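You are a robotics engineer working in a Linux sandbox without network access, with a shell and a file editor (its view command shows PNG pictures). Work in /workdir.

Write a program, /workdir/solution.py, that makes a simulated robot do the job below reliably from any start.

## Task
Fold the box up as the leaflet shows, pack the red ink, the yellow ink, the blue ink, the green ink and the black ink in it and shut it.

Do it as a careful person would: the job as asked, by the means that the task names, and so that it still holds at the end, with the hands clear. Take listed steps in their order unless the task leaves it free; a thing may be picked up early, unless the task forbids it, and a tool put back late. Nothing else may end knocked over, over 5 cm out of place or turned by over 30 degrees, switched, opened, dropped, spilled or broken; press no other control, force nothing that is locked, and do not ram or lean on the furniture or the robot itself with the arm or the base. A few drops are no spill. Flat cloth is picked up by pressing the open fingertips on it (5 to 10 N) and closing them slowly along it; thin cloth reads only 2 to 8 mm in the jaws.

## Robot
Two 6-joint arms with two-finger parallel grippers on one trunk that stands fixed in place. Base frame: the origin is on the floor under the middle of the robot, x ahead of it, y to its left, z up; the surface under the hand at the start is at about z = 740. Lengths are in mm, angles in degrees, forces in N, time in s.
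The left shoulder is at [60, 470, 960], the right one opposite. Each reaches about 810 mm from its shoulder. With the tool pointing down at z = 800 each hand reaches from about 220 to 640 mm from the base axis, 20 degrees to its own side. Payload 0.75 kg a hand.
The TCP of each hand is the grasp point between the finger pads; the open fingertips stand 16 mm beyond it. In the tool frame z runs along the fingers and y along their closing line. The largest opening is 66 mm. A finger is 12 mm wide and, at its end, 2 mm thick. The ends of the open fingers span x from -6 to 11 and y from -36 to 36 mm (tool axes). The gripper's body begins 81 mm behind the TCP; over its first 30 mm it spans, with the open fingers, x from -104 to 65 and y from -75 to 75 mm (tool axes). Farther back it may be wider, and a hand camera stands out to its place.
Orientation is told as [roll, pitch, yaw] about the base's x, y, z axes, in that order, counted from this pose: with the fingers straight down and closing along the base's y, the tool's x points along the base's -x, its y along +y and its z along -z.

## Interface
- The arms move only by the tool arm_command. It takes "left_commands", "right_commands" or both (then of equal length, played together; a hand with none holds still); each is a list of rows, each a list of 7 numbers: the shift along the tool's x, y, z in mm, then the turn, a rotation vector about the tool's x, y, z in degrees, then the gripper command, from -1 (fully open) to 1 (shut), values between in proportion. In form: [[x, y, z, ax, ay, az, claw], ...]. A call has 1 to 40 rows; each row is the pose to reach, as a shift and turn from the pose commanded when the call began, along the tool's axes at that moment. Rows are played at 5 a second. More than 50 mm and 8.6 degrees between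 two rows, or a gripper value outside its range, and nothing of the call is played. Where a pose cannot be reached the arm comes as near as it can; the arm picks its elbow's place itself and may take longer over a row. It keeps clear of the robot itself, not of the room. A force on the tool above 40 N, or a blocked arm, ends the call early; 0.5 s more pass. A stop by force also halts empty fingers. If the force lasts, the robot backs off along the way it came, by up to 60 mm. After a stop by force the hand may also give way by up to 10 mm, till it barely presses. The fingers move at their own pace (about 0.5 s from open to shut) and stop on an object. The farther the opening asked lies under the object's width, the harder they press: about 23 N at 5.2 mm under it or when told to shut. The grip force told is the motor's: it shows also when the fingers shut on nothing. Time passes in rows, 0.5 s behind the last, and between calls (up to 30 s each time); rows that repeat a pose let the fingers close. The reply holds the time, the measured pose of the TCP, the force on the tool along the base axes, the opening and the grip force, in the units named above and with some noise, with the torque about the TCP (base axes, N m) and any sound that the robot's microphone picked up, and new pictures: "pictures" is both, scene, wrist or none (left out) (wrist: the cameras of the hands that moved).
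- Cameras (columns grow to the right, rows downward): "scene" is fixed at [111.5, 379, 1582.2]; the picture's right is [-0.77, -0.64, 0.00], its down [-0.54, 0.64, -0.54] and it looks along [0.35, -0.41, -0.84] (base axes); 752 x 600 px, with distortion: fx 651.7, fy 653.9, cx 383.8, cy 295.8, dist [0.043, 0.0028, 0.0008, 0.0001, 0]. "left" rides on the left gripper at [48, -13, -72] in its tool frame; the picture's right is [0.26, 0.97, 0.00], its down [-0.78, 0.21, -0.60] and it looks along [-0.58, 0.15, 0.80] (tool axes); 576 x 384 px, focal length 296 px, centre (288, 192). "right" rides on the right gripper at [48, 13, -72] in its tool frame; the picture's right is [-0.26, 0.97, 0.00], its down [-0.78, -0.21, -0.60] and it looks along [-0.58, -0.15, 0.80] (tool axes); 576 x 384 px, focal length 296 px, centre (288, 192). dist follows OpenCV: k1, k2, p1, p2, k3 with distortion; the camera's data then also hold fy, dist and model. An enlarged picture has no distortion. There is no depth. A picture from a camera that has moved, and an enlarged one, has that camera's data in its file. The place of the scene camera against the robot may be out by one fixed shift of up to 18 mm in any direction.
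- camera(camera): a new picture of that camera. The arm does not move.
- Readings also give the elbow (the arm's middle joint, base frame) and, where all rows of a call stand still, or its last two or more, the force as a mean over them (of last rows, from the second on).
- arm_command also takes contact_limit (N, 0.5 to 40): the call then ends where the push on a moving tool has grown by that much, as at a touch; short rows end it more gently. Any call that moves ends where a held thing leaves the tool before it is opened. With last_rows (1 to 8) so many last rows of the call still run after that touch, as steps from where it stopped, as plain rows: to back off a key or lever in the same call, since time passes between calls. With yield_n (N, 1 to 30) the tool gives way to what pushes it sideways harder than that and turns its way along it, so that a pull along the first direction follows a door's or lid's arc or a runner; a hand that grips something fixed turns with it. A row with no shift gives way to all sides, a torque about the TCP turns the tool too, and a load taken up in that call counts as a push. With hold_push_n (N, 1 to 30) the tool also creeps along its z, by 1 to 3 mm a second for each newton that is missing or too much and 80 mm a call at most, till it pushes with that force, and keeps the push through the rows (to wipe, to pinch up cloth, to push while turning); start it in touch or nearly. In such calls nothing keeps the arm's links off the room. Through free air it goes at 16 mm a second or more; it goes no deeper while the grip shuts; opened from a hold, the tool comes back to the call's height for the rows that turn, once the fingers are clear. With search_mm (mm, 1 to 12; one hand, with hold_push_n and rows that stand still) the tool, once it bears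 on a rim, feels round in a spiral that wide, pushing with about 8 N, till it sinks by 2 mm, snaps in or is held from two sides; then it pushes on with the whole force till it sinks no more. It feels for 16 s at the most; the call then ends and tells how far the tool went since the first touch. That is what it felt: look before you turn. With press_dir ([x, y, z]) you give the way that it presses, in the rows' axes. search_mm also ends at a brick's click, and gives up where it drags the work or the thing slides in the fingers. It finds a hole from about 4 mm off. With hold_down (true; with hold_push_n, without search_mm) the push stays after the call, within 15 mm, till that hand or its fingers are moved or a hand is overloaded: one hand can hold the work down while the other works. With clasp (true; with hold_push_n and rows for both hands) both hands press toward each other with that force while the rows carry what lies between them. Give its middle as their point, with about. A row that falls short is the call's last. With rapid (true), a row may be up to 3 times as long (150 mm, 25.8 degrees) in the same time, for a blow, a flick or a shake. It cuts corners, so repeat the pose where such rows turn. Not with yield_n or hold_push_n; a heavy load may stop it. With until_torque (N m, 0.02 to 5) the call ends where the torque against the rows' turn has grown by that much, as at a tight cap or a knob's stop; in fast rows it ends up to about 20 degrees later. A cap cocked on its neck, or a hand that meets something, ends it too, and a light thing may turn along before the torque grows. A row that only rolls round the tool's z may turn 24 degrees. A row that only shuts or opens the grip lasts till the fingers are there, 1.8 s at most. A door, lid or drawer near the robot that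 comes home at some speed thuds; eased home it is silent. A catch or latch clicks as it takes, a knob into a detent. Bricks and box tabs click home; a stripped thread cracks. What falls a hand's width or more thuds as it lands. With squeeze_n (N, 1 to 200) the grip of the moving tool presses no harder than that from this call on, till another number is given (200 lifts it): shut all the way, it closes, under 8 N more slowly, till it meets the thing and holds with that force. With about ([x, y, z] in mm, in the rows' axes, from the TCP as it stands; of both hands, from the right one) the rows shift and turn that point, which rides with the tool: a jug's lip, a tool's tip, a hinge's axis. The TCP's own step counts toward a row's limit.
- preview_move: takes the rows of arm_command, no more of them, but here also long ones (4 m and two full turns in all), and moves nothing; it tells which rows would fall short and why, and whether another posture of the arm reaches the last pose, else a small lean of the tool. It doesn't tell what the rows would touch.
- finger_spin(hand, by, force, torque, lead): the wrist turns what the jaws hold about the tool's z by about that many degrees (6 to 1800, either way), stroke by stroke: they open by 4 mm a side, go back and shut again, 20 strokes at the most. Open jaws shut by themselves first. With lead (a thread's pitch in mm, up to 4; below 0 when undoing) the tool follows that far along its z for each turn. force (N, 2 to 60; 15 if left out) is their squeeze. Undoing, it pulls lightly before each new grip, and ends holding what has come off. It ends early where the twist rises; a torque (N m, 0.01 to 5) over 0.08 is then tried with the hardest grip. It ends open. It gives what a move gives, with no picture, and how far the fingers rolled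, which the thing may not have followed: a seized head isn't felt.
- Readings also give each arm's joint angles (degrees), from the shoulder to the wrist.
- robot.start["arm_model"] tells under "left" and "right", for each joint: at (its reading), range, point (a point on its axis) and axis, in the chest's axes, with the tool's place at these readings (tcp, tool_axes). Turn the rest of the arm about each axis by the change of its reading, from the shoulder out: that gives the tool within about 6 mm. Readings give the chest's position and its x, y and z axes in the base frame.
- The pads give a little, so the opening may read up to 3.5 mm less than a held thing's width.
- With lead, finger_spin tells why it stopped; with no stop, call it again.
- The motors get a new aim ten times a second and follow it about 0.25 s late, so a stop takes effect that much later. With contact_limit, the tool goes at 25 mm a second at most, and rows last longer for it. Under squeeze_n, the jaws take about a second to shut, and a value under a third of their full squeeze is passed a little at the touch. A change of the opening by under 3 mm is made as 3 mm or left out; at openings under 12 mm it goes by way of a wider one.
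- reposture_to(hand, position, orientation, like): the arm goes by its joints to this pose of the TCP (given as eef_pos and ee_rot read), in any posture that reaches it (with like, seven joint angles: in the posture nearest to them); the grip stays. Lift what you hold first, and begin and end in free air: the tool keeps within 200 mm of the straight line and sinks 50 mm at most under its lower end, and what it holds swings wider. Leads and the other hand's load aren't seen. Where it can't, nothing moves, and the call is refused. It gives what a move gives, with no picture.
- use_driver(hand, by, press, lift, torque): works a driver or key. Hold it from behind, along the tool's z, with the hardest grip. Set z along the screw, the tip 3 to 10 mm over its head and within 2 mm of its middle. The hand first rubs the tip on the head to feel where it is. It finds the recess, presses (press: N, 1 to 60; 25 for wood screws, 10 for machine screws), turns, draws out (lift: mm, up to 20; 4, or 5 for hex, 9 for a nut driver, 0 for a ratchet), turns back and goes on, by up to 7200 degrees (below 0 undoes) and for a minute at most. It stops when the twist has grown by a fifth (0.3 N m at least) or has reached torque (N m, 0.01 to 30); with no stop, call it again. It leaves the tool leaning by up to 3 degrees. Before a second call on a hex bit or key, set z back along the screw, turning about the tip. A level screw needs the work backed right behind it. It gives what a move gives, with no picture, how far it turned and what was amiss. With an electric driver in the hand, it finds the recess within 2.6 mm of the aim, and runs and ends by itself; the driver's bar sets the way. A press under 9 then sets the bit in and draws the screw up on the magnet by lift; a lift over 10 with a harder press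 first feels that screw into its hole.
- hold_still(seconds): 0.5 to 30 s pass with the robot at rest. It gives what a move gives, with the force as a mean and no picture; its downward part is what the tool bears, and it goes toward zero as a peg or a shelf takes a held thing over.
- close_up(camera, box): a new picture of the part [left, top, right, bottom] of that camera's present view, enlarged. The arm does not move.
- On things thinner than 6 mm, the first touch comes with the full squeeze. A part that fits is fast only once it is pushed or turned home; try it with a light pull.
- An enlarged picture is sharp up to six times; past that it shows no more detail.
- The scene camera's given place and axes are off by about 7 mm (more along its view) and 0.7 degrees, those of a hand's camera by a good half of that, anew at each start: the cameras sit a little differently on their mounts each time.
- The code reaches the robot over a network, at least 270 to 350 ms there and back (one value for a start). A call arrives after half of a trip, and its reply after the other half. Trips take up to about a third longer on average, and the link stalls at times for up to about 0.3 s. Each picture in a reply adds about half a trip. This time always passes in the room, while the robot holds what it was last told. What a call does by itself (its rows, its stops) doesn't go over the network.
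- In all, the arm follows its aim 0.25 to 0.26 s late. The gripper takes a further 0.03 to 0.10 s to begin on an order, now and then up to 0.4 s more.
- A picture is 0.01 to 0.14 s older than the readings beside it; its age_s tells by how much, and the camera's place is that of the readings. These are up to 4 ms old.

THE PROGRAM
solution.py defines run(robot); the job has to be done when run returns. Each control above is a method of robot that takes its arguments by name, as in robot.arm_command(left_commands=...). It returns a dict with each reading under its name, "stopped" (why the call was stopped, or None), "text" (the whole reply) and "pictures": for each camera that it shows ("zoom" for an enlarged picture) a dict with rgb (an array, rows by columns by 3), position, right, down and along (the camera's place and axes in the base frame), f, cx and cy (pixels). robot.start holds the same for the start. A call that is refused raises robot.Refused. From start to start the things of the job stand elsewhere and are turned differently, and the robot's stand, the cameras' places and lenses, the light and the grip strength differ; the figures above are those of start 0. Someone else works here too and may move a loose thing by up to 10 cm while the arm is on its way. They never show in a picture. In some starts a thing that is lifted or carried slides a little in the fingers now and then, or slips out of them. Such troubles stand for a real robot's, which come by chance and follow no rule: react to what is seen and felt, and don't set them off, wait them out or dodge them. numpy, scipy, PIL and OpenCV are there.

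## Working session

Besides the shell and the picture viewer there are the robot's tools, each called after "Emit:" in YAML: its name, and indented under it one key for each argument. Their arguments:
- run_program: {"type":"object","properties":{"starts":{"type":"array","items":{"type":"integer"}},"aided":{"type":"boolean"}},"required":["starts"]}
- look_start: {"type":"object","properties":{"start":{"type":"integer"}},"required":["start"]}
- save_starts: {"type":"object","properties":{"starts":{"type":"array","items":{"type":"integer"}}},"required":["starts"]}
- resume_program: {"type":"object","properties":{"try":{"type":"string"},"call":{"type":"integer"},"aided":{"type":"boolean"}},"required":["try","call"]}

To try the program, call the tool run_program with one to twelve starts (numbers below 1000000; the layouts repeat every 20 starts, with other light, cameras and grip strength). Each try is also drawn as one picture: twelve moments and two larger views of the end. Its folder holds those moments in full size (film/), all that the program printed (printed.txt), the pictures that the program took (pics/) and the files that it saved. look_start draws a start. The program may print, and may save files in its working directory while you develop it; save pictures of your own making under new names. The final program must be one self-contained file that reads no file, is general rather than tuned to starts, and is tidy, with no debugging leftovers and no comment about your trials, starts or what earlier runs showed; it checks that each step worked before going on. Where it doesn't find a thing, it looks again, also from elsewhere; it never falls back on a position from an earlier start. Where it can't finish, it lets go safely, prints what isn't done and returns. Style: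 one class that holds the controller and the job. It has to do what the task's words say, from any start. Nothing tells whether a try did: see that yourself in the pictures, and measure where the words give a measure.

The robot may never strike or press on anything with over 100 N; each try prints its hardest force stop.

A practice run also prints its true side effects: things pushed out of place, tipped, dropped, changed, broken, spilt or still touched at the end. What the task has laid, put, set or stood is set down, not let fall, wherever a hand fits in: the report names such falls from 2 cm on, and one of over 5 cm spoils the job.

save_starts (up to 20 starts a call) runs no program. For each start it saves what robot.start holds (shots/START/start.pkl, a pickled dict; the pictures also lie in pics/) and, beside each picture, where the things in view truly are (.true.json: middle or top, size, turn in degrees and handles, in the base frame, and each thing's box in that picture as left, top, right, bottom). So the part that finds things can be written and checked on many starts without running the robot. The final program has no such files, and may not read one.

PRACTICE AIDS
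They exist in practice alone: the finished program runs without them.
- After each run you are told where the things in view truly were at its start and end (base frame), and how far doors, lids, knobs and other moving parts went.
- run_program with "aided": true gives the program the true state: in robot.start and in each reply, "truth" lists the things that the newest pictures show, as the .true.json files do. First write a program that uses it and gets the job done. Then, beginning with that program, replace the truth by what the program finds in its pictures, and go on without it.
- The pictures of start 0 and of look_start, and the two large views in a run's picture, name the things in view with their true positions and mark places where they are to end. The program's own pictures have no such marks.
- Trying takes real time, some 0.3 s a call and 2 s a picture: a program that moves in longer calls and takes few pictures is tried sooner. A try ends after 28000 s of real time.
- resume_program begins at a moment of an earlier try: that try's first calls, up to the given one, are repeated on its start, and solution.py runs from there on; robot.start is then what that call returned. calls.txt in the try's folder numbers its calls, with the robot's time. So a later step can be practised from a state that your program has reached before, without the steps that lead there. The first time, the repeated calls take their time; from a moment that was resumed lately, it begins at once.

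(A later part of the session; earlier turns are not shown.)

View /workdir/runs/037_start11/film.png

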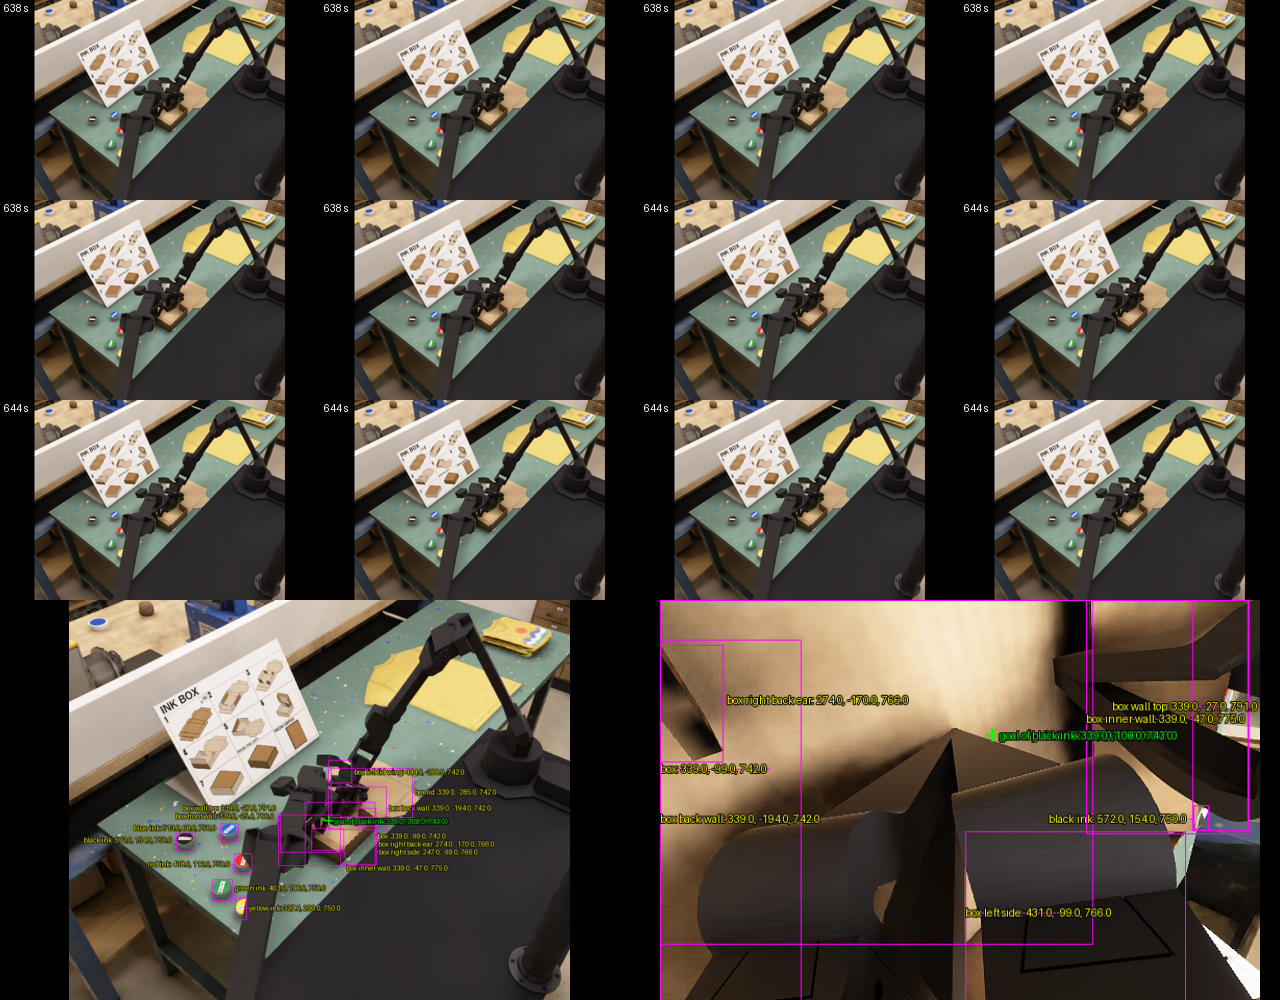

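```bash
cd /workdir/dev; ls; ls parts; wc -l parts/*; cat parts/00_head.py parts/05_blank.py
```

```text
an.py
build.py
con.py
core.py
e1.py
e2.py
geom.py
harness.py
lib0.py
model.py
o1.py
o2.py
opt.py
parts
sag.py
sag2.py
sag3.py
sag4.py
sag5.py
top.py
x1.py
x2.py
x3.py
x4.py
x5.py
x6.py
x7.py
x8.py
x9.py
xl.py
00_head.py
05_blank.py
10_arm.py
20_cam.py
30_calib.py
60_fold.py
  128 parts/00_head.py
   60 parts/05_blank.py
  179 parts/10_arm.py
   44 parts/20_cam.py
  105 parts/30_calib.py
  171 parts/60_fold.py
  687 total
"""Folds a roll-end mailer box from its flat blank, packs five ink pots in it and shuts it."""
from collections import namedtuple

import cv2
import numpy as np
from scipy.ndimage import gaussian_filter, map_coordinates
from scipy.optimize import least_squares
from scipy.spatial.transform import Rotation

HANDS = ("left", "right")
UP = np.array([0.0, 0.0, 1.0])

# Arm: link lengths (mm), joint limits and the lag that friction causes in each joint (degrees).
UPPER_ARM = np.array([59.55, 0.0, 300.0])
FOREARM = 300.0
WRIST_TO_TCP = 199.7
JOINT_LOW = np.array([-170.0, -100.0, 16.0, -171.0, -101.0, -171.0])
JOINT_HIGH = np.array([170.0, 68.0, 174.0, 171.0, 122.0, 171.0])
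JOINT_SIGN = {"left": np.array([-1, 1, 1, -1, 1, -1]), "right": np.ones(6)}
JOINT_LAG = np.array([0.13, 0.44, 0.3, 0.14, 0.27, 0.13])
JOINT_STIFFNESS = np.array([200.0, 240.0, 300.0, 150.0, 200.0, 20.0])
FINGERTIP = 16.0
FULL_OPEN = 66.0
# Corners of the last 34 mm of an open finger, from the point between the fingertips.
FINGER = np.array([(x, y, 0.0) for x in (-4.8, 4.8) for y in (33.0, 35.7)] + [(x, y, -34.0) for x in (-16.8, 13.2) for y in (36.2, 45.8)])
CARD = 3.0
SETTING_TIME = 7.0

# A pose of the fingertips, with the opening to have there and the force to push with.
Waypoint = namedtuple("Waypoint", "pose opening force", defaults=(None, (0.0, 0.0, 0.0)))


def unit(v):
    v = np.asarray(v, float)
    return v / np.linalg.norm(v)


def turn(axis, degrees):
    """Rotation matrix about an axis (0, 1, 2 or a vector)."""
    x, y, z = np.eye(3)[axis] if np.isscalar(axis) else unit(axis)
    cross = np.array([[0, -z, y], [z, 0, -x], [-y, x, 0]])
    a = np.radians(degrees)
    return np.eye(3) + np.sin(a) * cross + (1 - np.cos(a)) * cross @ cross


def pose(rotation=None, position=(0, 0, 0)):
    m = np.eye(4)
    if rotation is not None:
        m[:3, :3] = rotation
    m[:3, 3] = position
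    return m


def shift(x=0.0, y=0.0, z=0.0):
    return pose(None, (x, y, z))


def small_pose(v):
    """Pose from a shift (mm) and a rotation vector (degrees)."""
    return pose(Rotation.from_rotvec(v[3:6], degrees=True).as_matrix(), v[:3])


def hinge(point, axis, degrees):
    r = turn(axis, degrees)
    return pose(r, np.asarray(point) - r @ point)


def inverse(m):
    return pose(m[:3, :3].T, -m[:3, :3].T @ m[:3, 3])


def apply(m, points):
    return np.asarray(points, float) @ m[:3, :3].T + m[:3, 3]


def rotation_vector(r):
    return Rotation.from_matrix(r[:3, :3]).as_rotvec(degrees=True)


def blend(a, b, s):
    r = Rotation.from_rotvec(s * rotation_vector(inverse(a) @ b), degrees=True).as_matrix()
    return pose(a[:3, :3] @ r, a[:3, 3] + s * (b[:3, 3] - a[:3, 3]))


def aim(position, along, closing):
    """Hand pose from the fingertips' place, the way they point and their closing line."""
    z = unit(along)
    y = unit(np.asarray(closing, float) - z * (z @ closing))
    return pose(np.column_stack([np.cross(y, z), y, z]), position)


def heading(azimuth, dip):
    """Unit vector at an azimuth, pointing down by dip degrees."""
    a, d = np.radians([azimuth, dip])
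    return np.array([np.cos(a) * np.cos(d), np.sin(a) * np.cos(d), -np.sin(d)])


def facing(azimuth, dip, roll=0.0):
    """Hand attitude with the fingers along a heading; without roll they close along a level line."""
    return aim([0, 0, 0], heading(azimuth, dip), heading(azimuth + 90, 0)) @ pose(turn(2, roll))


def scooping(way, lean, tilt, finger, twist=0.0, opening=FULL_OPEN):
    """Hand pose with one open fingertip at the origin, its inner face turned against `way` and up by `lean`."""
    inward = -turn(2, twist) @ [*way, 0.0]
    face = turn(np.cross(inward, UP), lean) @ inward
    along = turn(face, tilt) @ turn(np.cross(inward, UP), lean) @ -UP
    return aim([0, 0, 0], along, face * finger) @ shift(y=finger * opening / 2)


def yaw_of(m):
    return np.degrees(np.arctan2(m[1, 0], m[0, 0]))


def wrap(degrees):
    return (degrees + 180.0) % 360.0 - 180.0


class GiveUp(Exception):
    """A step cannot be finished."""


class OutOfReach(GiveUp):
    """A planned pose lies outside the arm's range."""


class Stopped(GiveUp):
    """The robot ended a move early."""


# The blank, lying flat. Origin: under the middle of its floor; y runs from the front to the lid.
HALF_OUTLINE = np.array([
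    (0, -173.2), (33, -173.2), (34.8, -176.2), (66.3, -176.2), (68, -173.2), (86, -173.2), (89, -126.4), (89, -120.8),
    (93, -120.8), (93, -75.5), (92, -71.5), (92, -69), (95, -69), (95, -128.7), (127.8, -128.7), (138, -109), (138, -69),
    (139.8, -69), (139.8, 69), (138, 69), (138, 104.5), (128, 124.3), (95, 124.3), (95, 69), (91.5, 69), (91.5, 120.9),
    (87.6, 120.9), (87.6, 127), (95, 128.5), (105.5, 136), (117, 150.5), (127.3, 171), (127.3, 232), (87.6, 247),
    (87.6, 254.5), (82.5, 254.5), (70.7, 293.9)])
OUTLINE = np.vstack([HALF_OUTLINE, (HALF_OUTLINE * [-1, 1])[:0:-1]])
SLOTS = [np.array([(a, -63.6), (b, -63.6), (b, -68.2), (a, -68.2)]) for a, b in ((32, 69), (-69, -32))]


def edge_points(polygons, spacing, shortest=8.0):
    """Points along the polygons' sides, on the card's upper face, and the outward normals there."""
    points, normals = [], []
    for polygon in polygons:
        for a, b in zip(polygon, np.roll(polygon, -1, 0)):
            length = np.linalg.norm(b - a)
            if length >= shortest:
                way = (b - a) / length
                for s in np.linspace(2.5, length - 2.5, max(2, int(length / spacing))):
                    points.append([*(a + way * s), CARD])
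                    normals.append([way[1], -way[0], 0.0])
    return np.array(points), np.array(normals)


def mirrored(half):
    return np.vstack([half, (np.array(half) * [-1, 1])[::-1]])


def side_panels(name, s):
    flip = lambda points: (np.array(points, float) * [s, 1])[::s]
    return {
        f"{name} side": ("floor", (91.5 * s, 0), (s, 0), flip([(91.5, -69), (139.8, -69), (139.8, 69), (91.5, 69)])),
        f"{name} front ear": (f"{name} side", (116 * s, -68), (0, -1), flip([(95, -68), (95, -128.7), (127.8, -128.7), (138, -109), (138, -68)])),
        f"{name} back ear": (f"{name} side", (116 * s, 68), (0, 1), flip([(95, 68), (138, 68), (138, 104.5), (128, 124.3), (95, 124.3)])),
        f"{name} wing": ("lid", (86.7 * s, 200), (s, 0), flip([(86.7, 127), (95, 128.5), (105.5, 136), (117, 150.5), (127.3, 171), (127.3, 232), (86.7, 247)])),
    }


# Each panel: its parent, a point on its crease, the way it extends from there, and its outline.
PANELS = {
    "floor": (None, (0, 0), (1, 0), mirrored([(91.5, -71.5), (91.5, 71.5)])),
    "front wall": ("floor", (0, -71.5), (0, -1), mirrored([(93, -119.6), (93, -71.5)])),
    "wall top": ("front wall", (0, -119.6), (0, -1), mirrored([(89, -126.4), (89, -119.6)])),
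    "inner wall": ("wall top", (0, -126.4), (0, -1), mirrored([(33, -173.2), (34.8, -176.2), (66.3, -176.2), (68, -173.2), (86, -173.2), (89, -126.4)])),
    "back wall": ("floor", (0, 71.5), (0, 1), mirrored([(91.5, 71.5), (91.5, 119.5)])),
    "lid": ("back wall", (0, 119.5), (0, 1), mirrored([(86.7, 119.5), (86.7, 253)])),
    "flap": ("lid", (0, 253), (0, 1), mirrored([(82.9, 253), (70.7, 293.9)])),
    **side_panels("near", 1), **side_panels("far", -1)}


def panel_poses(angles):
    """Where each panel lies in the box's frame, for the creases' angles (0 where none is given)."""
    poses = {"floor": np.eye(4)}
    for name, (parent, point, way, _) in PANELS.items():
        if parent:
            poses[name] = poses[parent] @ hinge([*point, CARD / 2], np.cross([*way, 0], UP), angles.get(name, 0.0))
    return poses
```

```bash
cd /workdir/dev; cat parts/10_arm.py parts/20_cam.py
```

```text
class InkBoxPacker:
    """The controller of both arms and the job."""

    def __init__(self, robot):
        self.robot = robot
        self.reading = robot.start
        chest = np.array(robot.start["chest position"])
        self.shoulder = {h: chest + robot.start["arm_model"][h]["point"][1] for h in HANDS}
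        self.offset = {h: np.zeros(6) for h in HANDS}
        self.tool = {h: shift(2.3, 0, FINGERTIP) for h in HANDS}
        self.mount = {h: inverse(self.read_tcp(h)) @ self.camera_pose(robot.start["pictures"][h]) for h in HANDS}
        self.command = {h: self.read_tcp(h) for h in HANDS}
        self.goal = {h: self.read_joints(h) for h in HANDS}
        self.lead = {h: np.zeros(6) for h in HANDS}
        self.force = {h: np.zeros(3) for h in HANDS}
        self.opening = {h: FULL_OPEN for h in HANDS}
        self.scene = {k: v for k, v in robot.start["pictures"]["scene"].items() if k != "rgb"}
        self.scene_pose = self.camera_pose(self.scene)
        self.box = None

    # ---------------------------------------------------------------- kinematics

    def read_tcp(self, hand):
        r = Rotation.from_euler("xyz", self.reading[hand + "_ee_rot"], degrees=True).as_matrix()
        return pose(r @ np.diag([-1.0, 1.0, -1.0]), self.reading[hand + "_eef_pos"])

    def read_joints(self, hand):
        coarse = np.array(self.reading[hand + "_joint angles"])[[0, 1, 3, 4, 5, 6]] * JOINT_SIGN[hand]
        fine = self.solve_joints(hand, self.read_tcp(hand), coarse)
        return fine if fine is not None and np.abs(fine - coarse).max() < 0.5 else coarse

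    def links(self, hand, q):
        """Elbow, wrist and the pose of the TCP for the joint angles q."""
        r = turn(2, q[0]) @ turn(1, q[1])
        elbow = self.shoulder[hand] + r @ UPPER_ARM
        r = r @ turn(1, q[2])
        wrist = elbow + FOREARM * r[:, 2]
        r = r @ turn(2, q[3]) @ turn(1, q[4]) @ turn(2, q[5])
        return elbow, wrist, pose(r, wrist + WRIST_TO_TCP * r[:, 2])

    def solve_joints(self, hand, tcp, near):
        """The joint angles nearest to `near` that give this TCP pose, or None."""
        w = tcp[:3, 3] - WRIST_TO_TCP * tcp[:3, 2] - self.shoulder[hand]
        span, upper = np.linalg.norm(w), np.linalg.norm(UPPER_ARM)
        if not 60.0 < span < upper + FOREARM:
            return None
        waist = np.degrees(np.arctan2(w[1], w[0]))
        lean = np.arctan2(np.hypot(w[0], w[1]), w[2])
        first = lean - np.arccos((upper**2 + span**2 - FOREARM**2) / (2 * upper * span))
        second = np.degrees(lean + np.arccos((FOREARM**2 + span**2 - upper**2) / (2 * FOREARM * span)))
        first = np.degrees(first - np.arctan2(UPPER_ARM[0], UPPER_ARM[2]))
        r = (turn(2, waist) @ turn(1, second)).T @ tcp[:3, :3]
        wrist = np.degrees([np.arctan2(r[1, 2], r[0, 2]), np.arccos(np.clip(r[2, 2], -1, 1)),
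                            np.arctan2(r[2, 1], -r[2, 0])])
        options = [near[3:] + wrap(o - near[3:]) for o in (wrist, wrist * [1, -1, 1] + [180, 0, 180])]
        return np.r_[waist, first, second - first, min(options, key=lambda o: np.abs(o - near[3:]).sum())]

    def hand_at(self, hand, q):
        """True pose of the point between the fingertips for the joint readings q."""
        return self.links(hand, q + self.offset[hand])[2] @ self.tool[hand]

    def joints_for(self, hand, target, near):
        q = self.solve_joints(hand, target @ inverse(self.tool[hand]), near + self.offset[hand])
        if q is not None:
            q = q - self.offset[hand]
            if np.all(q > JOINT_LOW) and np.all(q < JOINT_HIGH):
                return q
        raise OutOfReach(f"the {hand} hand cannot reach {np.round(target[:3, 3])}")

    def where(self, hand):
        return self.hand_at(hand, self.read_joints(hand))

    def target(self, hand):
        return self.hand_at(hand, self.goal[hand])

    def give(self, hand, q):
        """How far the joints sag under the arm's weight, and how far friction makes them lag (degrees)."""
        elbow, wrist, tcp = self.links(hand, q)
        outward = heading(q[0], 0.0)
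        load = outward @ (elbow - self.shoulder[hand] + 0.62 * (wrist - elbow) + 0.1 * (tcp[:3, 3] - wrist)) / 1000.0
        return np.array([0, 0.19 + 3.14 * load, 0.34, 0, 0.07, 0]), JOINT_LAG + [0, 1.87 * max(load, 0.0), 0, 0, 0, 0]

    def strain(self, hand, q, force):
        """How far the joints' aims must lie beyond q for the fingertips to push with this force."""
        elbow, wrist, _ = self.links(hand, q)
        r, axes = np.eye(3), []
        for axis, angle in zip((2, 1, 1, 2, 1, 2), q):
            axes.append(r[:, axis])
            r = r @ turn(axis, angle)
        levers = (self.hand_at(hand, q)[:3, 3] - np.array([self.shoulder[hand]] * 2 + [elbow] + [wrist] * 3)) / 1000.0
        return np.degrees((np.cross(axes, levers) @ force) / JOINT_STIFFNESS)

    # ---------------------------------------------------------------- motion

    def plan(self, hand, waypoints, step):
        """Rows of (joint angles, opening, force) along straight lines through the waypoints."""
        q, opening, force = self.goal[hand], self.opening[hand], self.force[hand]
        here, rows = self.hand_at(hand, q), []
        for point in waypoints:
            point = point if isinstance(point, Waypoint) else Waypoint(point)
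            wider = 0.0 if point.opening is None else point.opening - opening
            harder = np.asarray(point.force, float) - force
            way = inverse(here) @ point.pose
            count = int(np.ceil(max(np.linalg.norm(way[:3, 3]) / step, np.linalg.norm(rotation_vector(way)) / min(5.5, 0.5 * step),
                                    np.linalg.norm(harder) / 6.0, 0.5)))
            for s in np.arange(1, count + 1) / count:
                q = self.joints_for(hand, blend(here, point.pose, s), q)
                rows.append((q, opening + s * wider, force + s * harder))
            here, (_, opening, force) = point.pose, rows[-1]
        return rows

    def plan_swing(self, hand, target, opening=None):
        """Rows straight through joint space to the target, for long moves in free air."""
        start, end, count = self.goal[hand], self.posture(hand, target), 1
        while True:
            qs = [start + (end - start) * i / count for i in range(count + 1)]
            tcps = [self.links(hand, q)[2] for q in qs]
            ways = [inverse(a) @ b for a, b in zip(tcps, tcps[1:])]
            excess = max(max(np.linalg.norm(w[:3, 3]) / 28.0, np.linalg.norm(rotation_vector(w)) / 6.0) for w in ways)
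            excess = max(excess, np.abs(end - start).max() / count / 10.0)
            if excess <= 1.0:
                return [(q, self.opening[hand] if opening is None else opening, np.zeros(3)) for q in qs[1:]]
            count = max(count + 1, int(count * excess))

    def posture(self, hand, target):
        """Joint angles for a pose, with the wrist bent downward."""
        q = self.solve_joints(hand, target @ inverse(self.tool[hand]), np.array([0, 0, 0, 0, 90.0, 0]))
        if q is None:
            raise OutOfReach(f"the {hand} hand cannot reach {np.round(target[:3, 3])}")
        if q[4] < 0:
            q[3:] = wrap(q[3:] * [1, -1, 1] + [180, 0, 180])
        return self.joints_for(hand, target, q)

    def play(self, plans, **options):
        """Plays planned rows, with each joint aimed ahead by its sag, lag and strain."""
        count = max(len(rows) for rows in plans.values())
        plans = {h: rows + rows[-1:] * (count - len(rows)) for h, rows in plans.items()}
        for first in range(0, count, 40):
            commands = {}
            for hand, rows in plans.items():
                origin, commands[hand + "_commands"] = inverse(self.command[hand]), []
                for q, opening, force in rows[first:first + 40]:
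                    sag, lag = self.give(hand, q)
                    aimed = q + self.strain(hand, q, force)
                    change = aimed - self.goal[hand] - self.strain(hand, self.goal[hand], self.force[hand])
                    self.lead[hand] = np.clip(self.lead[hand] + 3.0 * change, -lag, lag)
                    self.goal[hand], self.opening[hand], self.force[hand] = q, opening, force
                    wanted = self.links(hand, aimed + self.lead[hand] - sag)[2]
                    way = inverse(self.command[hand]) @ wanted
                    length = max(1.0, np.linalg.norm(way[:3, 3]) / 46.0, np.linalg.norm(rotation_vector(way)) / 8.0)
                    self.command[hand] = blend(self.command[hand], wanted, 1.0 / length)
                    row = origin @ self.command[hand]
                    claw = float(np.clip(1.0 - 2.0 * opening / FULL_OPEN, -1.0, 1.0))
                    commands[hand + "_commands"].append([*map(float, row[:3, 3]), *map(float, rotation_vector(row)), claw])
            self.reading = self.robot.arm_command(**commands, **options)
            if self.reading["stopped"] or "short by" in self.reading["text"]:
                raise Stopped(self.reading["stopped"] or "a row fell short")

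    def move(self, hand, *waypoints, step=24.0, **options):
        return self.play({hand: self.plan(hand, waypoints, step)}, **options)

    def swing(self, hand, target, opening=None):
        return self.play({hand: self.plan_swing(hand, target, opening)})

    def grip(self, hand, opening, rows=3, **options):
        return self.play({hand: [(self.goal[hand], opening, self.force[hand])] * rows}, **options)

    def wait(self, seconds):
        self.reading = self.robot.hold_still(seconds=seconds)

    def anchor(self, hand):
        """Sends the arm to its goal as an absolute pose, so that the pose which rows count from is known."""
        q = self.goal[hand] - self.give(hand, self.goal[hand])[0]
        self.command[hand], self.lead[hand] = self.links(hand, q)[2], np.zeros(6)
        angles = Rotation.from_matrix(self.command[hand][:3, :3] @ np.diag([-1.0, 1.0, -1.0])).as_euler("xyz", degrees=True)
        self.reading = self.robot.reposture_to(hand=hand, position=self.command[hand][:3, 3].tolist(), orientation=angles.tolist(),
                                               like=np.insert(q * JOINT_SIGN[hand], 2, 0.0).tolist())

    # ---------------------------------------------------------------- cameras

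    @staticmethod
    def camera_pose(picture):
        u, _, v = np.linalg.svd(np.column_stack([picture["right"], picture["down"], picture["along"]]))
        return pose(u @ v, picture["position"])

    @staticmethod
    def project(view, points, camera=None):
        """Pixels and depths of points in a view."""
        p = apply(inverse(view["pose"] if camera is None else camera), points)
        depth = np.maximum(p[..., 2], 1.0)
        x, y = p[..., 0] / depth, p[..., 1] / depth
        if "dist" in view:
            k1, k2, p1, p2, k3 = view["dist"]
            r = np.minimum(x * x + y * y, 1.0)
            scale = 1 + r * (k1 + r * (k2 + r * k3))
            x, y = x * scale + 2 * p1 * x * y + p2 * (r + 2 * x * x), y * scale + p1 * (r + 2 * y * y) + 2 * p2 * x * y
        return np.stack([view["cx"] + view["f"] * x, view["cy"] + view.get("fy", view["f"]) * y], -1), p[..., 2]

    @staticmethod
    def sample(image, pixels, order=1):
        return map_coordinates(image, [pixels[..., 1] - 0.5, pixels[..., 0] - 0.5], order=order, mode="nearest")

    def hand_view(self, hand):
        """A picture from a hand at rest, with the camera's calibrated pose."""
        self.reading = self.robot.hold_still(seconds=0.5)
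        reply = self.robot.camera(camera=hand)
        if hand + "_eef_pos" in reply:
            self.reading = reply
        q = self.read_joints(hand)
        return dict(reply["pictures"][hand], hand=hand, joints=q, opening=self.reading[hand + "_opening"],
                    pose=self.links(hand, q + self.offset[hand])[2] @ self.mount[hand])

    def scene_view(self, points=None):
        """The scene camera's picture, enlarged to the given points if there are any."""
        if points is None:
            return dict(self.robot.camera(camera="scene")["pictures"]["scene"], pose=self.scene_pose)
        pixels, _ = self.project(self.scene, points, self.scene_pose)
        low = np.clip(pixels.min(0), 0, [700, 550]).astype(int)
        high = np.clip(pixels.max(0), low + 50, [752, 600]).astype(int)
        reply = self.robot.close_up(camera="scene", box=[*map(int, low), *map(int, high)])
        return dict(reply["pictures"]["zoom"], pose=self.scene_pose)
```

```bash
cd /workdir/dev; cat parts/60_fold.py harness.py build.py x7.py x9.py
```

```text
    # ---------------------------------------------------------------- holding and sliding the box

    def at(self, local, opening=None, force=(0.0, 0.0, 0.0)):
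        """A waypoint from a pose and a force in the box's frame."""
        return Waypoint(self.box @ local, opening, self.box[:3, :3] @ force)

    def within_reach(self, hand, target):
        """The pose, drawn toward the shoulder as far as the arm needs it to be."""
        wrist = apply(target @ inverse(self.tool[hand]), [0, 0, -WRIST_TO_TCP]) - self.shoulder[hand]
        excess = np.hypot(*wrist[:2]) - np.sqrt(max(592.0**2 - wrist[2] ** 2, 1.0))
        return shift(*(-max(excess, 0.0) * unit(wrist[:2]))) @ target

    def raised(self, hand, target, height):
        """The pose lifted to a height over the table."""
        lift = self.box[2, 3] + height - target[2, 3]
        return self.within_reach(hand, shift(z=lift) @ target) if lift > 0 else target

    def rise(self, hand, height):
        return Waypoint(self.raised(hand, self.target(hand), height))

    def travel(self, hand, target, opening=None, height=120.0):
        """Takes a hand up, over and down to a pose."""
        if self.target(hand)[2, 3] < self.box[2, 3] + height - 10:
            self.move(hand, self.rise(hand, height))
        self.swing(hand, self.raised(hand, target, height), opening)
        if self.box[2, 3] + height > target[2, 3] + 1:
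            self.move(hand, target)

    def hold(self, hand, spot, attitude, force=20.0):
        """Presses the shut fingertips on a flat part of the box."""
        self.travel(hand, self.box @ shift(*spot, 25) @ attitude, 0.0)
        touch = shift(*spot, CARD + 2) @ attitude
        self.move(hand, self.at(touch), self.at(touch, force=(0, 0, -force)), step=8)

    def let_go(self, hand, height=120.0):
        self.move(hand, self.target(hand), self.rise(hand, 30), self.rise(hand, height))

    def slide(self, hands, goal):
        """Drags the box to a pose with the hands that hold it down."""
        spots = {h: apply(inverse(self.box), self.where(h)[:3, 3]) for h in hands}
        lag = {h: np.zeros(3) for h in hands}
        for _ in range(3):
            plans = {}
            for hand in hands:
                here, force = self.target(hand), self.force[hand]
                end = np.r_[(apply(goal, spots[hand]) + lag[hand])[:2], here[2, 3]]
                pull = 5.0 * unit(end - here[:3, 3] + 1e-6)
                plans[hand] = [Waypoint(pose(here[:3, :3], p), None, force + pull) for p in np.linspace(here[:3, 3], end, 11)[1:]]
                plans[hand].append(Waypoint(plans[hand][-1].pose, None, force))
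            self.play({h: self.plan(h, plans[h], 40.0) for h in hands})
            short = {h: (apply(goal, spots[h]) - self.where(h)[:3, 3]) * [1, 1, 0] for h in hands}
            if max(np.linalg.norm(v) for v in short.values()) < 4.0:
                break
            lag = {h: np.clip(lag[h] + short[h], -12, 12) for h in hands}
        self.box = shift(*-np.mean(list(short.values()), 0)) @ goal

    def bring(self, x, y):
        """Drags the box with both hands to this place, with its front to the left."""
        goal = pose(turn(2, 180), [x, y, self.box[2, 3]])
        for _ in range(3):
            way = inverse(self.box) @ goal
            if np.linalg.norm(way[:2, 3]) < 8.0 and abs(yaw_of(way)) < 3.0:
                return
            self.hold("left", (0, -150), facing(80, 58, 0), 11)
            self.hold("right", (0, 130), facing(285, 55, 0), 11)
            self.slide(HANDS, goal)
            self.let_go("right")
            self.let_go("left")
            self.find_box()

    # ---------------------------------------------------------------- folding

    def crease_frame(self, name, station):
        """A frame on a crease: x along the flat panel, z the way it rises; in the box's frame."""
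        parent, point, way, _ = PANELS[name]
        origin = np.where(np.abs(way) > 0, point, station)
        return pose(np.column_stack([[*way, 0], np.cross(UP, [*way, 0]), UP]), [*origin, 0])

    def scoop(self, hand, name, station, width, attitude, top, pry=26.0, opening=FULL_OPEN, under=True, setting=SETTING_TIME, sway=0.0):
        """Pries a flat panel off the table with one finger, bends it past its place and lets the crease set."""
        frame, lever = self.crease_frame(name, station), 2.0 + 150.0 / width

        def point(x, z, push=0.0, lift=0.0):
            leaning = turn(frame[:3, 1], sway * np.clip((z - 60.0) / 25.0, 0, 1))
            return self.at(pose(leaning, apply(frame, [x, 0, z])) @ attitude, opening, frame[:3, :3] @ [-push, 0, lift])

        def arc(radius, angle, inward=0.0, onward=0.0):
            c, s = np.cos(np.radians(angle)), np.sin(np.radians(angle))
            return point(radius * c, low + radius * s, inward * c + onward * s, onward * c - inward * s)

        self.travel(hand, point(width + (14 if under else 42), 50).pose, opening)
        self.find_box()
        self.move(hand, *([] if under else [point(width + 36, 28)]), point(width + 9, 8), point(width + 9, 0, lift=-2), step=9)
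        low = (inverse(self.box) @ self.where(hand) @ inverse(attitude))[2, 3]
        self.trace(hand, "down", frame, attitude)
        self.move(hand, point(width + 9, low, 2, -3), point(width - 1, low, 4, -3), point(width - 1, low, 13, -3), step=3)
        self.trace(hand, "in", frame, attitude)
        self.move(hand, *[arc(width - 1, a, 13, min(lever, 0.5 * a)) for a in np.linspace(0, pry, int(pry / 2.2))], step=6)
        self.trace(hand, "pried", frame, attitude)
        self.wait(1.5 if under else SETTING_TIME)
        self.trace(hand, "held", frame, attitude)
        if not under:
            self.move(hand, *[arc(width - 2, a) for a in np.linspace(pry, 45, 5)], point(width + 15, 40), point(width + 30, 70), step=14)
            self.trace(hand, "away", frame, attitude)
            return
        self.move(hand, arc(width, pry - 2), arc(width + 10, pry - 6), point(width + 8, 8), point(width + 8, low + 1), step=9)
        self.trace(hand, "popped", frame, attitude)
        self.move(hand, point(width - 4, low + 1, 1), point(width - 5, low + 1, 4), step=5)
        self.trace(hand, "under", frame, attitude)
        radius = width - 15
        self.move(hand, *[arc(np.interp(a, [0, 50], [width - 6, radius]), a, np.interp(a, [30, 70, 105, 130], [5, 0, 0, 4]), lever * np.interp(a, [70, 130], [1, 1.6]))
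                          for a in np.linspace(7, top, int(top / 7))], step=12)
        self.trace(hand, "top", frame, attitude)
        self.wait(setting)
        self.trace(hand, "set", frame, attitude)
        self.move(hand, *[arc(radius, a) for a in np.linspace(top, 90, 5)], point(0.8 * radius, radius + 4), point(0.9 * radius, radius + 37), step=14)
        self.trace(hand, "away", frame, attitude)

    def fold_ear(self, side, end, finger, top=140.0):
        """Sweeps an ear round into the box with a fingertip of the right hand, low down, and lets the crease set."""
        name = "near" if side > 0 else "far"
        ear = f"{name} {'back' if end > 0 else 'front'} ear"
        opening = 34.0

        def point(angle, push=0.0, gap=0.0, lift=0.0):
            panel = panel_poses({name + " side": np.interp(angle, [0, 70], [82, 76]), ear: angle})[ear]
            facing_panel = panel_poses({name + " side": 80.0, ear: np.clip(angle, 15, 125)})[ear]
            attitude = pose(facing_panel[:3, :3]) @ aim([0, 0, 0], [-side, 0, 0.1], [0, 0, finger]) @ shift(y=finger * opening / 2)
            tip = apply(panel, [side * 104.0, end * 112.0, -gap - 1.0])
            return self.at(shift(*tip + lift * UP) @ attitude, opening, push * panel[:3, 2])

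        self.travel("right", point(0, gap=16, lift=55).pose, opening, 110)
        self.find_box()
        self.move("right", point(0, gap=16, lift=50), point(0, gap=12), point(0, gap=2), *[point(a, 3) for a in np.linspace(10, 40, 4)], step=10)
        self.trace("right", "40")
        self.move("right", *[point(a, 3) for a in np.linspace(50, 90, 5)], step=12)
        self.trace("right", "90")
        self.move("right", *[point(a, 3) for a in np.linspace(100, top, 5)], step=12)
        self.trace("right", "ear")
        self.wait(SETTING_TIME)
        self.move("right", *[point(a) for a in np.linspace(top - 15, 85, 4)], point(85, gap=14), point(85, gap=14, lift=60), step=16)
        self.trace("right", "away")

    def jaws(self, wall, top, inner, lean, opening, push, gap=0.0):
        panel = panel_poses({"front wall": wall, "wall top": top, "inner wall": inner})["inner wall"]
        tip = apply(panel, [0, -157.0, -gap])
        return self.at(shift(*tip) @ scooping((0, -1), lean, 0, -1, 0, opening) @ shift(y=opening), opening, push * panel[:3, 2])

    def roll_front(self, path):
        """Rolls the inner wall over the ears between the left hand's fingers and pinches its tabs home."""
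        jaws = self.jaws
        for w in path:
            self.move("left", jaws(*w), step=6)
            self.trace("left", str(w[:3]) + str((inverse(self.box) @ jaws(*w).pose @ shift(y=-w[4] / 2))[1:3, 3]), attitude=shift(y=w[4] / 2))

    def nudge_side(self, side):
        """Pushes a side upright, so that it comes to rest as high as its crease lets it."""
        attitude = scooping((side, 0), 12, 0, -1)
        self.travel("right", self.box @ shift(side * 128, 0, 36) @ attitude, FULL_OPEN)
        self.move("right", self.at(shift(side * 91, 0, 36) @ attitude, None, (-3 * side, 0, 0)), step=8)
        self.trace("right", "nudged")
        self.wait(2)
        self.move("right", self.at(shift(side * 115, 0, 36) @ attitude), self.rise("right", 110), step=12)
        self.trace("right", "away")

    def lean_on(self, hand, force):
        self.move(hand, Waypoint(self.target(hand), None, self.box[:3, :3] @ force))

    def stand_by(self):
        self.travel("right", self.box @ shift(40, 140, 150) @ facing(270, 65, 0), height=130)


import pickle, traceback, time, os
np.set_printoptions(precision=1, suppress=True, linewidth=200)
class Spy:
    def __init__(s, robot, n0=0):
        s._r = robot; s.start = robot.start; s.Refused = robot.Refused; s.n = n0; s.log = []; s.truth = {}; s.tag = ''; s.job = None
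        s.note('start', {}, robot.start)
    def note(s, name, kw, r):
        for t in r.get('truth', []) or []: s.truth[t['name']] = dict(t, n=s.n)
        e = {k: v for k, v in r.items() if k != 'text'}; e.setdefault('pictures', {})
        extra = [l for l in r['text'].split('\n') if not l.startswith(('time_s', 'left_', 'right_', 'chest', 'left joints', 'right joints')) and 'times; it has' not in l and not l.startswith('stops so far')]
        if extra and name not in ('start', 'camera', 'close_up'): print('   !', s.n, s.tag, extra)
        e.update(tag=s.tag, call=name, n=s.n, extra=extra)
        j = s.job
        if j is not None: e.update(force=dict(j.force), angles=dict(getattr(j, 'angles', {})), opening=dict(j.opening), command=dict(j.command), goal={h: j.goal[h].copy() for h in HANDS}, lead={h: j.lead[h].copy() for h in HANDS}, box=None if j.box is None else j.box.copy())
        s.log.append(e)
    def __getattr__(s, name):
        f = getattr(s._r, name)
        def call(**kw):
            r = f(**kw); s.n += 1; s.note(name, kw, r); return r
        return call
class Dev(InkBoxPacker):
    def ck(s, name):
        d = {k: v for k, v in s.__dict__.items() if k != 'robot'}
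        pickle.dump((s.robot.n, d, s.robot.truth), open(f'ck_{name}.pkl', 'wb')); print('CK', name, s.robot.n, 't', s.reading['time_s'])
    def tag(s, t): s.robot.tag = t
    def true_box(s):
        b = s.robot.truth['box']; return pose(turn(2, b['yaw']), [*b['centre'][:2], 740])
    def ang(s, brief=False):
        if brief:
            short = lambda n: ''.join(w[0] for w in n.split()[1:]) if n != 'box lid' else 'lid'
            last = s.robot.__dict__.setdefault('shown', {}); out = []
            for n, t in sorted(s.robot.truth.items()):
                if 'now' in t and abs(t['now'] - last.get(n, 0)) >= 1.5: out.append(f"{short(n)}={t['now']:.0f}"); last[n] = t['now']
            return ' '.join(out)
        short = lambda n: ''.join(w[0] for w in n.split()[1:]) if n != 'box lid' else 'lid'
        return ' '.join(f"{short(n)}={t['now']:.0f}" + ('' if t['n'] == s.robot.n else '?') for n, t in sorted(s.robot.truth.items()) if 'now' in t and abs(t['now']) >= 0.5)
    def show(s, hand, note=''):
        W, G = inverse(s.box) @ s.where(hand), inverse(s.box) @ s.target(hand)
        print(s.robot.n, s.robot.tag, note, hand[0], 'at', W[:3, 3], 'err', W[:3, 3] - G[:3, 3], 'F', s.box[:3, :3].T @ s.reading[hand + '_force'], 'op', s.reading[hand + '_opening'])
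    def snap(s, note='', c=(0, 0, 20), r=190):
        s.robot.tag = note or s.robot.tag
        s.scene_view(apply(s.box, np.array(c) + r * np.array([[1, 0, 0], [-1, 0, 0], [0, 1, 0], [0, -1, 0], [.7, .7, 0], [-.7, .7, 0], [.7, -.7, 0], [-.7, -.7, 0]])))
        b = s.robot.truth.get('box')
        print(s.robot.n, note, '|', s.ang(), '|', b and (b['centre'], b['yaw'], b['tilt']))
def run(robot):
    if RESUME:
        n, d, truth = pickle.loads(RESUME)
        spy = Spy(robot, n); job = Dev.__new__(Dev); job.__dict__.update(d); job.robot = spy; job.__dict__.setdefault('force', {h: np.zeros(3) for h in HANDS}); job.__dict__.setdefault('angles', {}); spy.truth = dict(truth, **spy.truth)
    else:
        spy = Spy(robot); job = Dev(spy)
    spy.job = job
    try: experiment(job)
    except Exception: print(traceback.format_exc()[-1500:])
    finally:
        pickle.dump(spy.log, open('log.pkl', 'wb')); job.ck('end')
def _find_box(s, *a, **k):
    if getattr(s, 'dry', False): return
    s.wait(0.5)
    for h in HANDS: s.robot.camera(camera=h)
    s.scene_view(apply(s.box, [[x, y, z] for x in (-150, 150) for y in (-180, 260) for z in (0, 60)]))
    s.box = s.fix @ s.true_box()
def _trace(s, hand, note, frame=np.eye(4), attitude=np.eye(4)):
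    if getattr(s, 'dry', False): return
    B = s.fix @ s.true_box(); W = inverse(frame) @ inverse(B) @ s.where(hand) @ inverse(attitude); d = inverse(s.box) @ B
    print(s.robot.n, note, W[:3, 3].round().astype(int), 'F', ((B @ frame)[:3, :3].T @ s.reading[hand + '_force']).round().astype(int), s.ang(True), 'd(%.0f %.0f %.0f)' % (d[0, 3], d[1, 3], yaw_of(d)),
          'op%.0f/%.0f' % (s.reading[hand + '_opening'], s.reading[hand + '_finger_force']) if 1 < s.opening[hand] < 65 else '')
Dev.trace = _trace
if not hasattr(InkBoxPacker, 'find_box'): Dev.find_box = _find_box
import sys,glob,pickle,os
os.chdir('/workdir/dev')
core=''.join(open(f).read() for f in sorted(glob.glob('parts/*.py')))
open('core.py','w').write(core)
if len(sys.argv)>1 and sys.argv[1]=='final':
    open('../solution.py','w').write(core+open('tail.py').read())
elif len(sys.argv)>1:
    res=None
    if len(sys.argv)>2:
        d=sorted(glob.glob(f'/workdir/runs/{int(sys.argv[2]):03d}_*'))[0]
        if sys.argv[3].isdigit():
            sys.path.insert(0,'.'); import core as C
            n,D,T=pickle.load(open(f'{d}/ck_end.pkl','rb')); L=pickle.load(open(d+'/log.pkl','rb')); n=int(sys.argv[3]); T={}
            for e in L:
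                if e['n']<=n:
                    for t in e.get('truth') or []: T[t['name']]=dict(t,n=e['n'])
                    if 'left_eef_pos' in e: D['reading']={k:v for k,v in e.items() if k not in('pictures','truth')}
                    if 'goal' in e: D.update({k:e[k] for k in('goal','lead','box','opening','command','force','angles') if k in e}); last=e
            if 'command' not in last:
                j=C.InkBoxPacker.__new__(C.InkBoxPacker); j.__dict__.update(D)
                D['command']={h:j.links(h,j.goal[h]+j.lead[h]-j.give(h,j.goal[h])[0])[2] for h in C.HANDS}
            res=pickle.dumps((n,D,T))
        else: res=open(f'{d}/ck_{sys.argv[3]}.pkl','rb').read()
        print('resume',os.path.basename(d),'call',pickle.loads(res)[0])
    open('../solution.py','w').write(core+open('harness.py').read()+f'\nRESUME={res!r}\n'+open(sys.argv[1]).read())
def experiment(s):
    s.tag('F3')
    def tip(y, z, opening, force=(0, 0, 0)): return s.at(shift(0, y, z) @ scooping((0, -1), 0, 0, -1, 0, opening) @ shift(y=opening), opening, force)
    for w in [(-39, 14, 40, (0, 2, -5)), (-39, 5, 40, (0, 0, -3)), (-48, 5, 30, (0, -4, -1)), (-56, 5, 19, (0, -3, 0)), (-66, 5, 3)]:
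        s.move('left', tip(*w), step=5); s.trace('left', str(w[:3]), attitude=shift(y=w[2] / 2))
    s.wait(2); s.trace('left', 'pinched'); s.ck('pinched')
    s.grip('left', 36, 4); s.trace('left', 'open'); s.move('left', s.rise('left', 100)); s.find_box(); s.trace('left', 'up'); s.ck('front')
def B(x, y, yaw=180): return pose(turn(2, yaw), [x, y, 740])
def experiment(s):
    s.fix = s.box @ inverse(s.true_box())
    for h in HANDS: s.anchor(h)
    s.tag('bring'); s.bring(360, -140); s.stand_by()
    s.tag('far'); s.hold('left', (15, -50), facing(100, 53, 90)); s.lean_on('left', (-7, 0, -22))
    s.scoop('right', 'far side', 30, 48.3, scooping((-1, 0), 15, 0, -1), 146, setting=30)
    s.move('right', s.rise('right', 120)); s.find_box(); s.ck('far')
    s.tag('slide'); s.lean_on('left', (0, 0, -13)); s.slide(['left'], B(425, -140)); s.lean_on('left', (7, 0, -22))
    s.tag('near'); s.scoop('right', 'near side', 52, 48.3, scooping((1, 0), 12, 3, -1, 15), 148, setting=15)
    s.move('right', s.rise('right', 120)); s.find_box(); s.ck('sides')
    s.tag('hold'); s.stand_by(); s.let_go('left'); s.find_box(); s.hold('left', (-20, -158), facing(80, 50, -90))
    for side, end, st in ((1, 1, (22, -15, -1, 30)), (1, -1, (25, 10, -1, -30)), (-1, -1, (20, -15, -1, 30)), (-1, 1, (25, 0, 1, -30))):
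        if (side, end) == (-1, -1):
            s.tag('bring'); s.stand_by(); s.let_go('left'); s.find_box(); s.bring(350, -220); s.hold('left', (45, -158), facing(80, 50, -90), 16)
        s.tag(f'ear{side}{end}'); s.fold_ear(side, end, st, 140); s.move('right', s.rise('right', 130)); s.find_box()
        if side * end < 0: s.tag(f'nudge{side}'); s.nudge_side(side)
    s.tag('bring2'); s.stand_by(); s.let_go('left'); s.find_box(); s.bring(345, -170)
    s.ck('ears')
```

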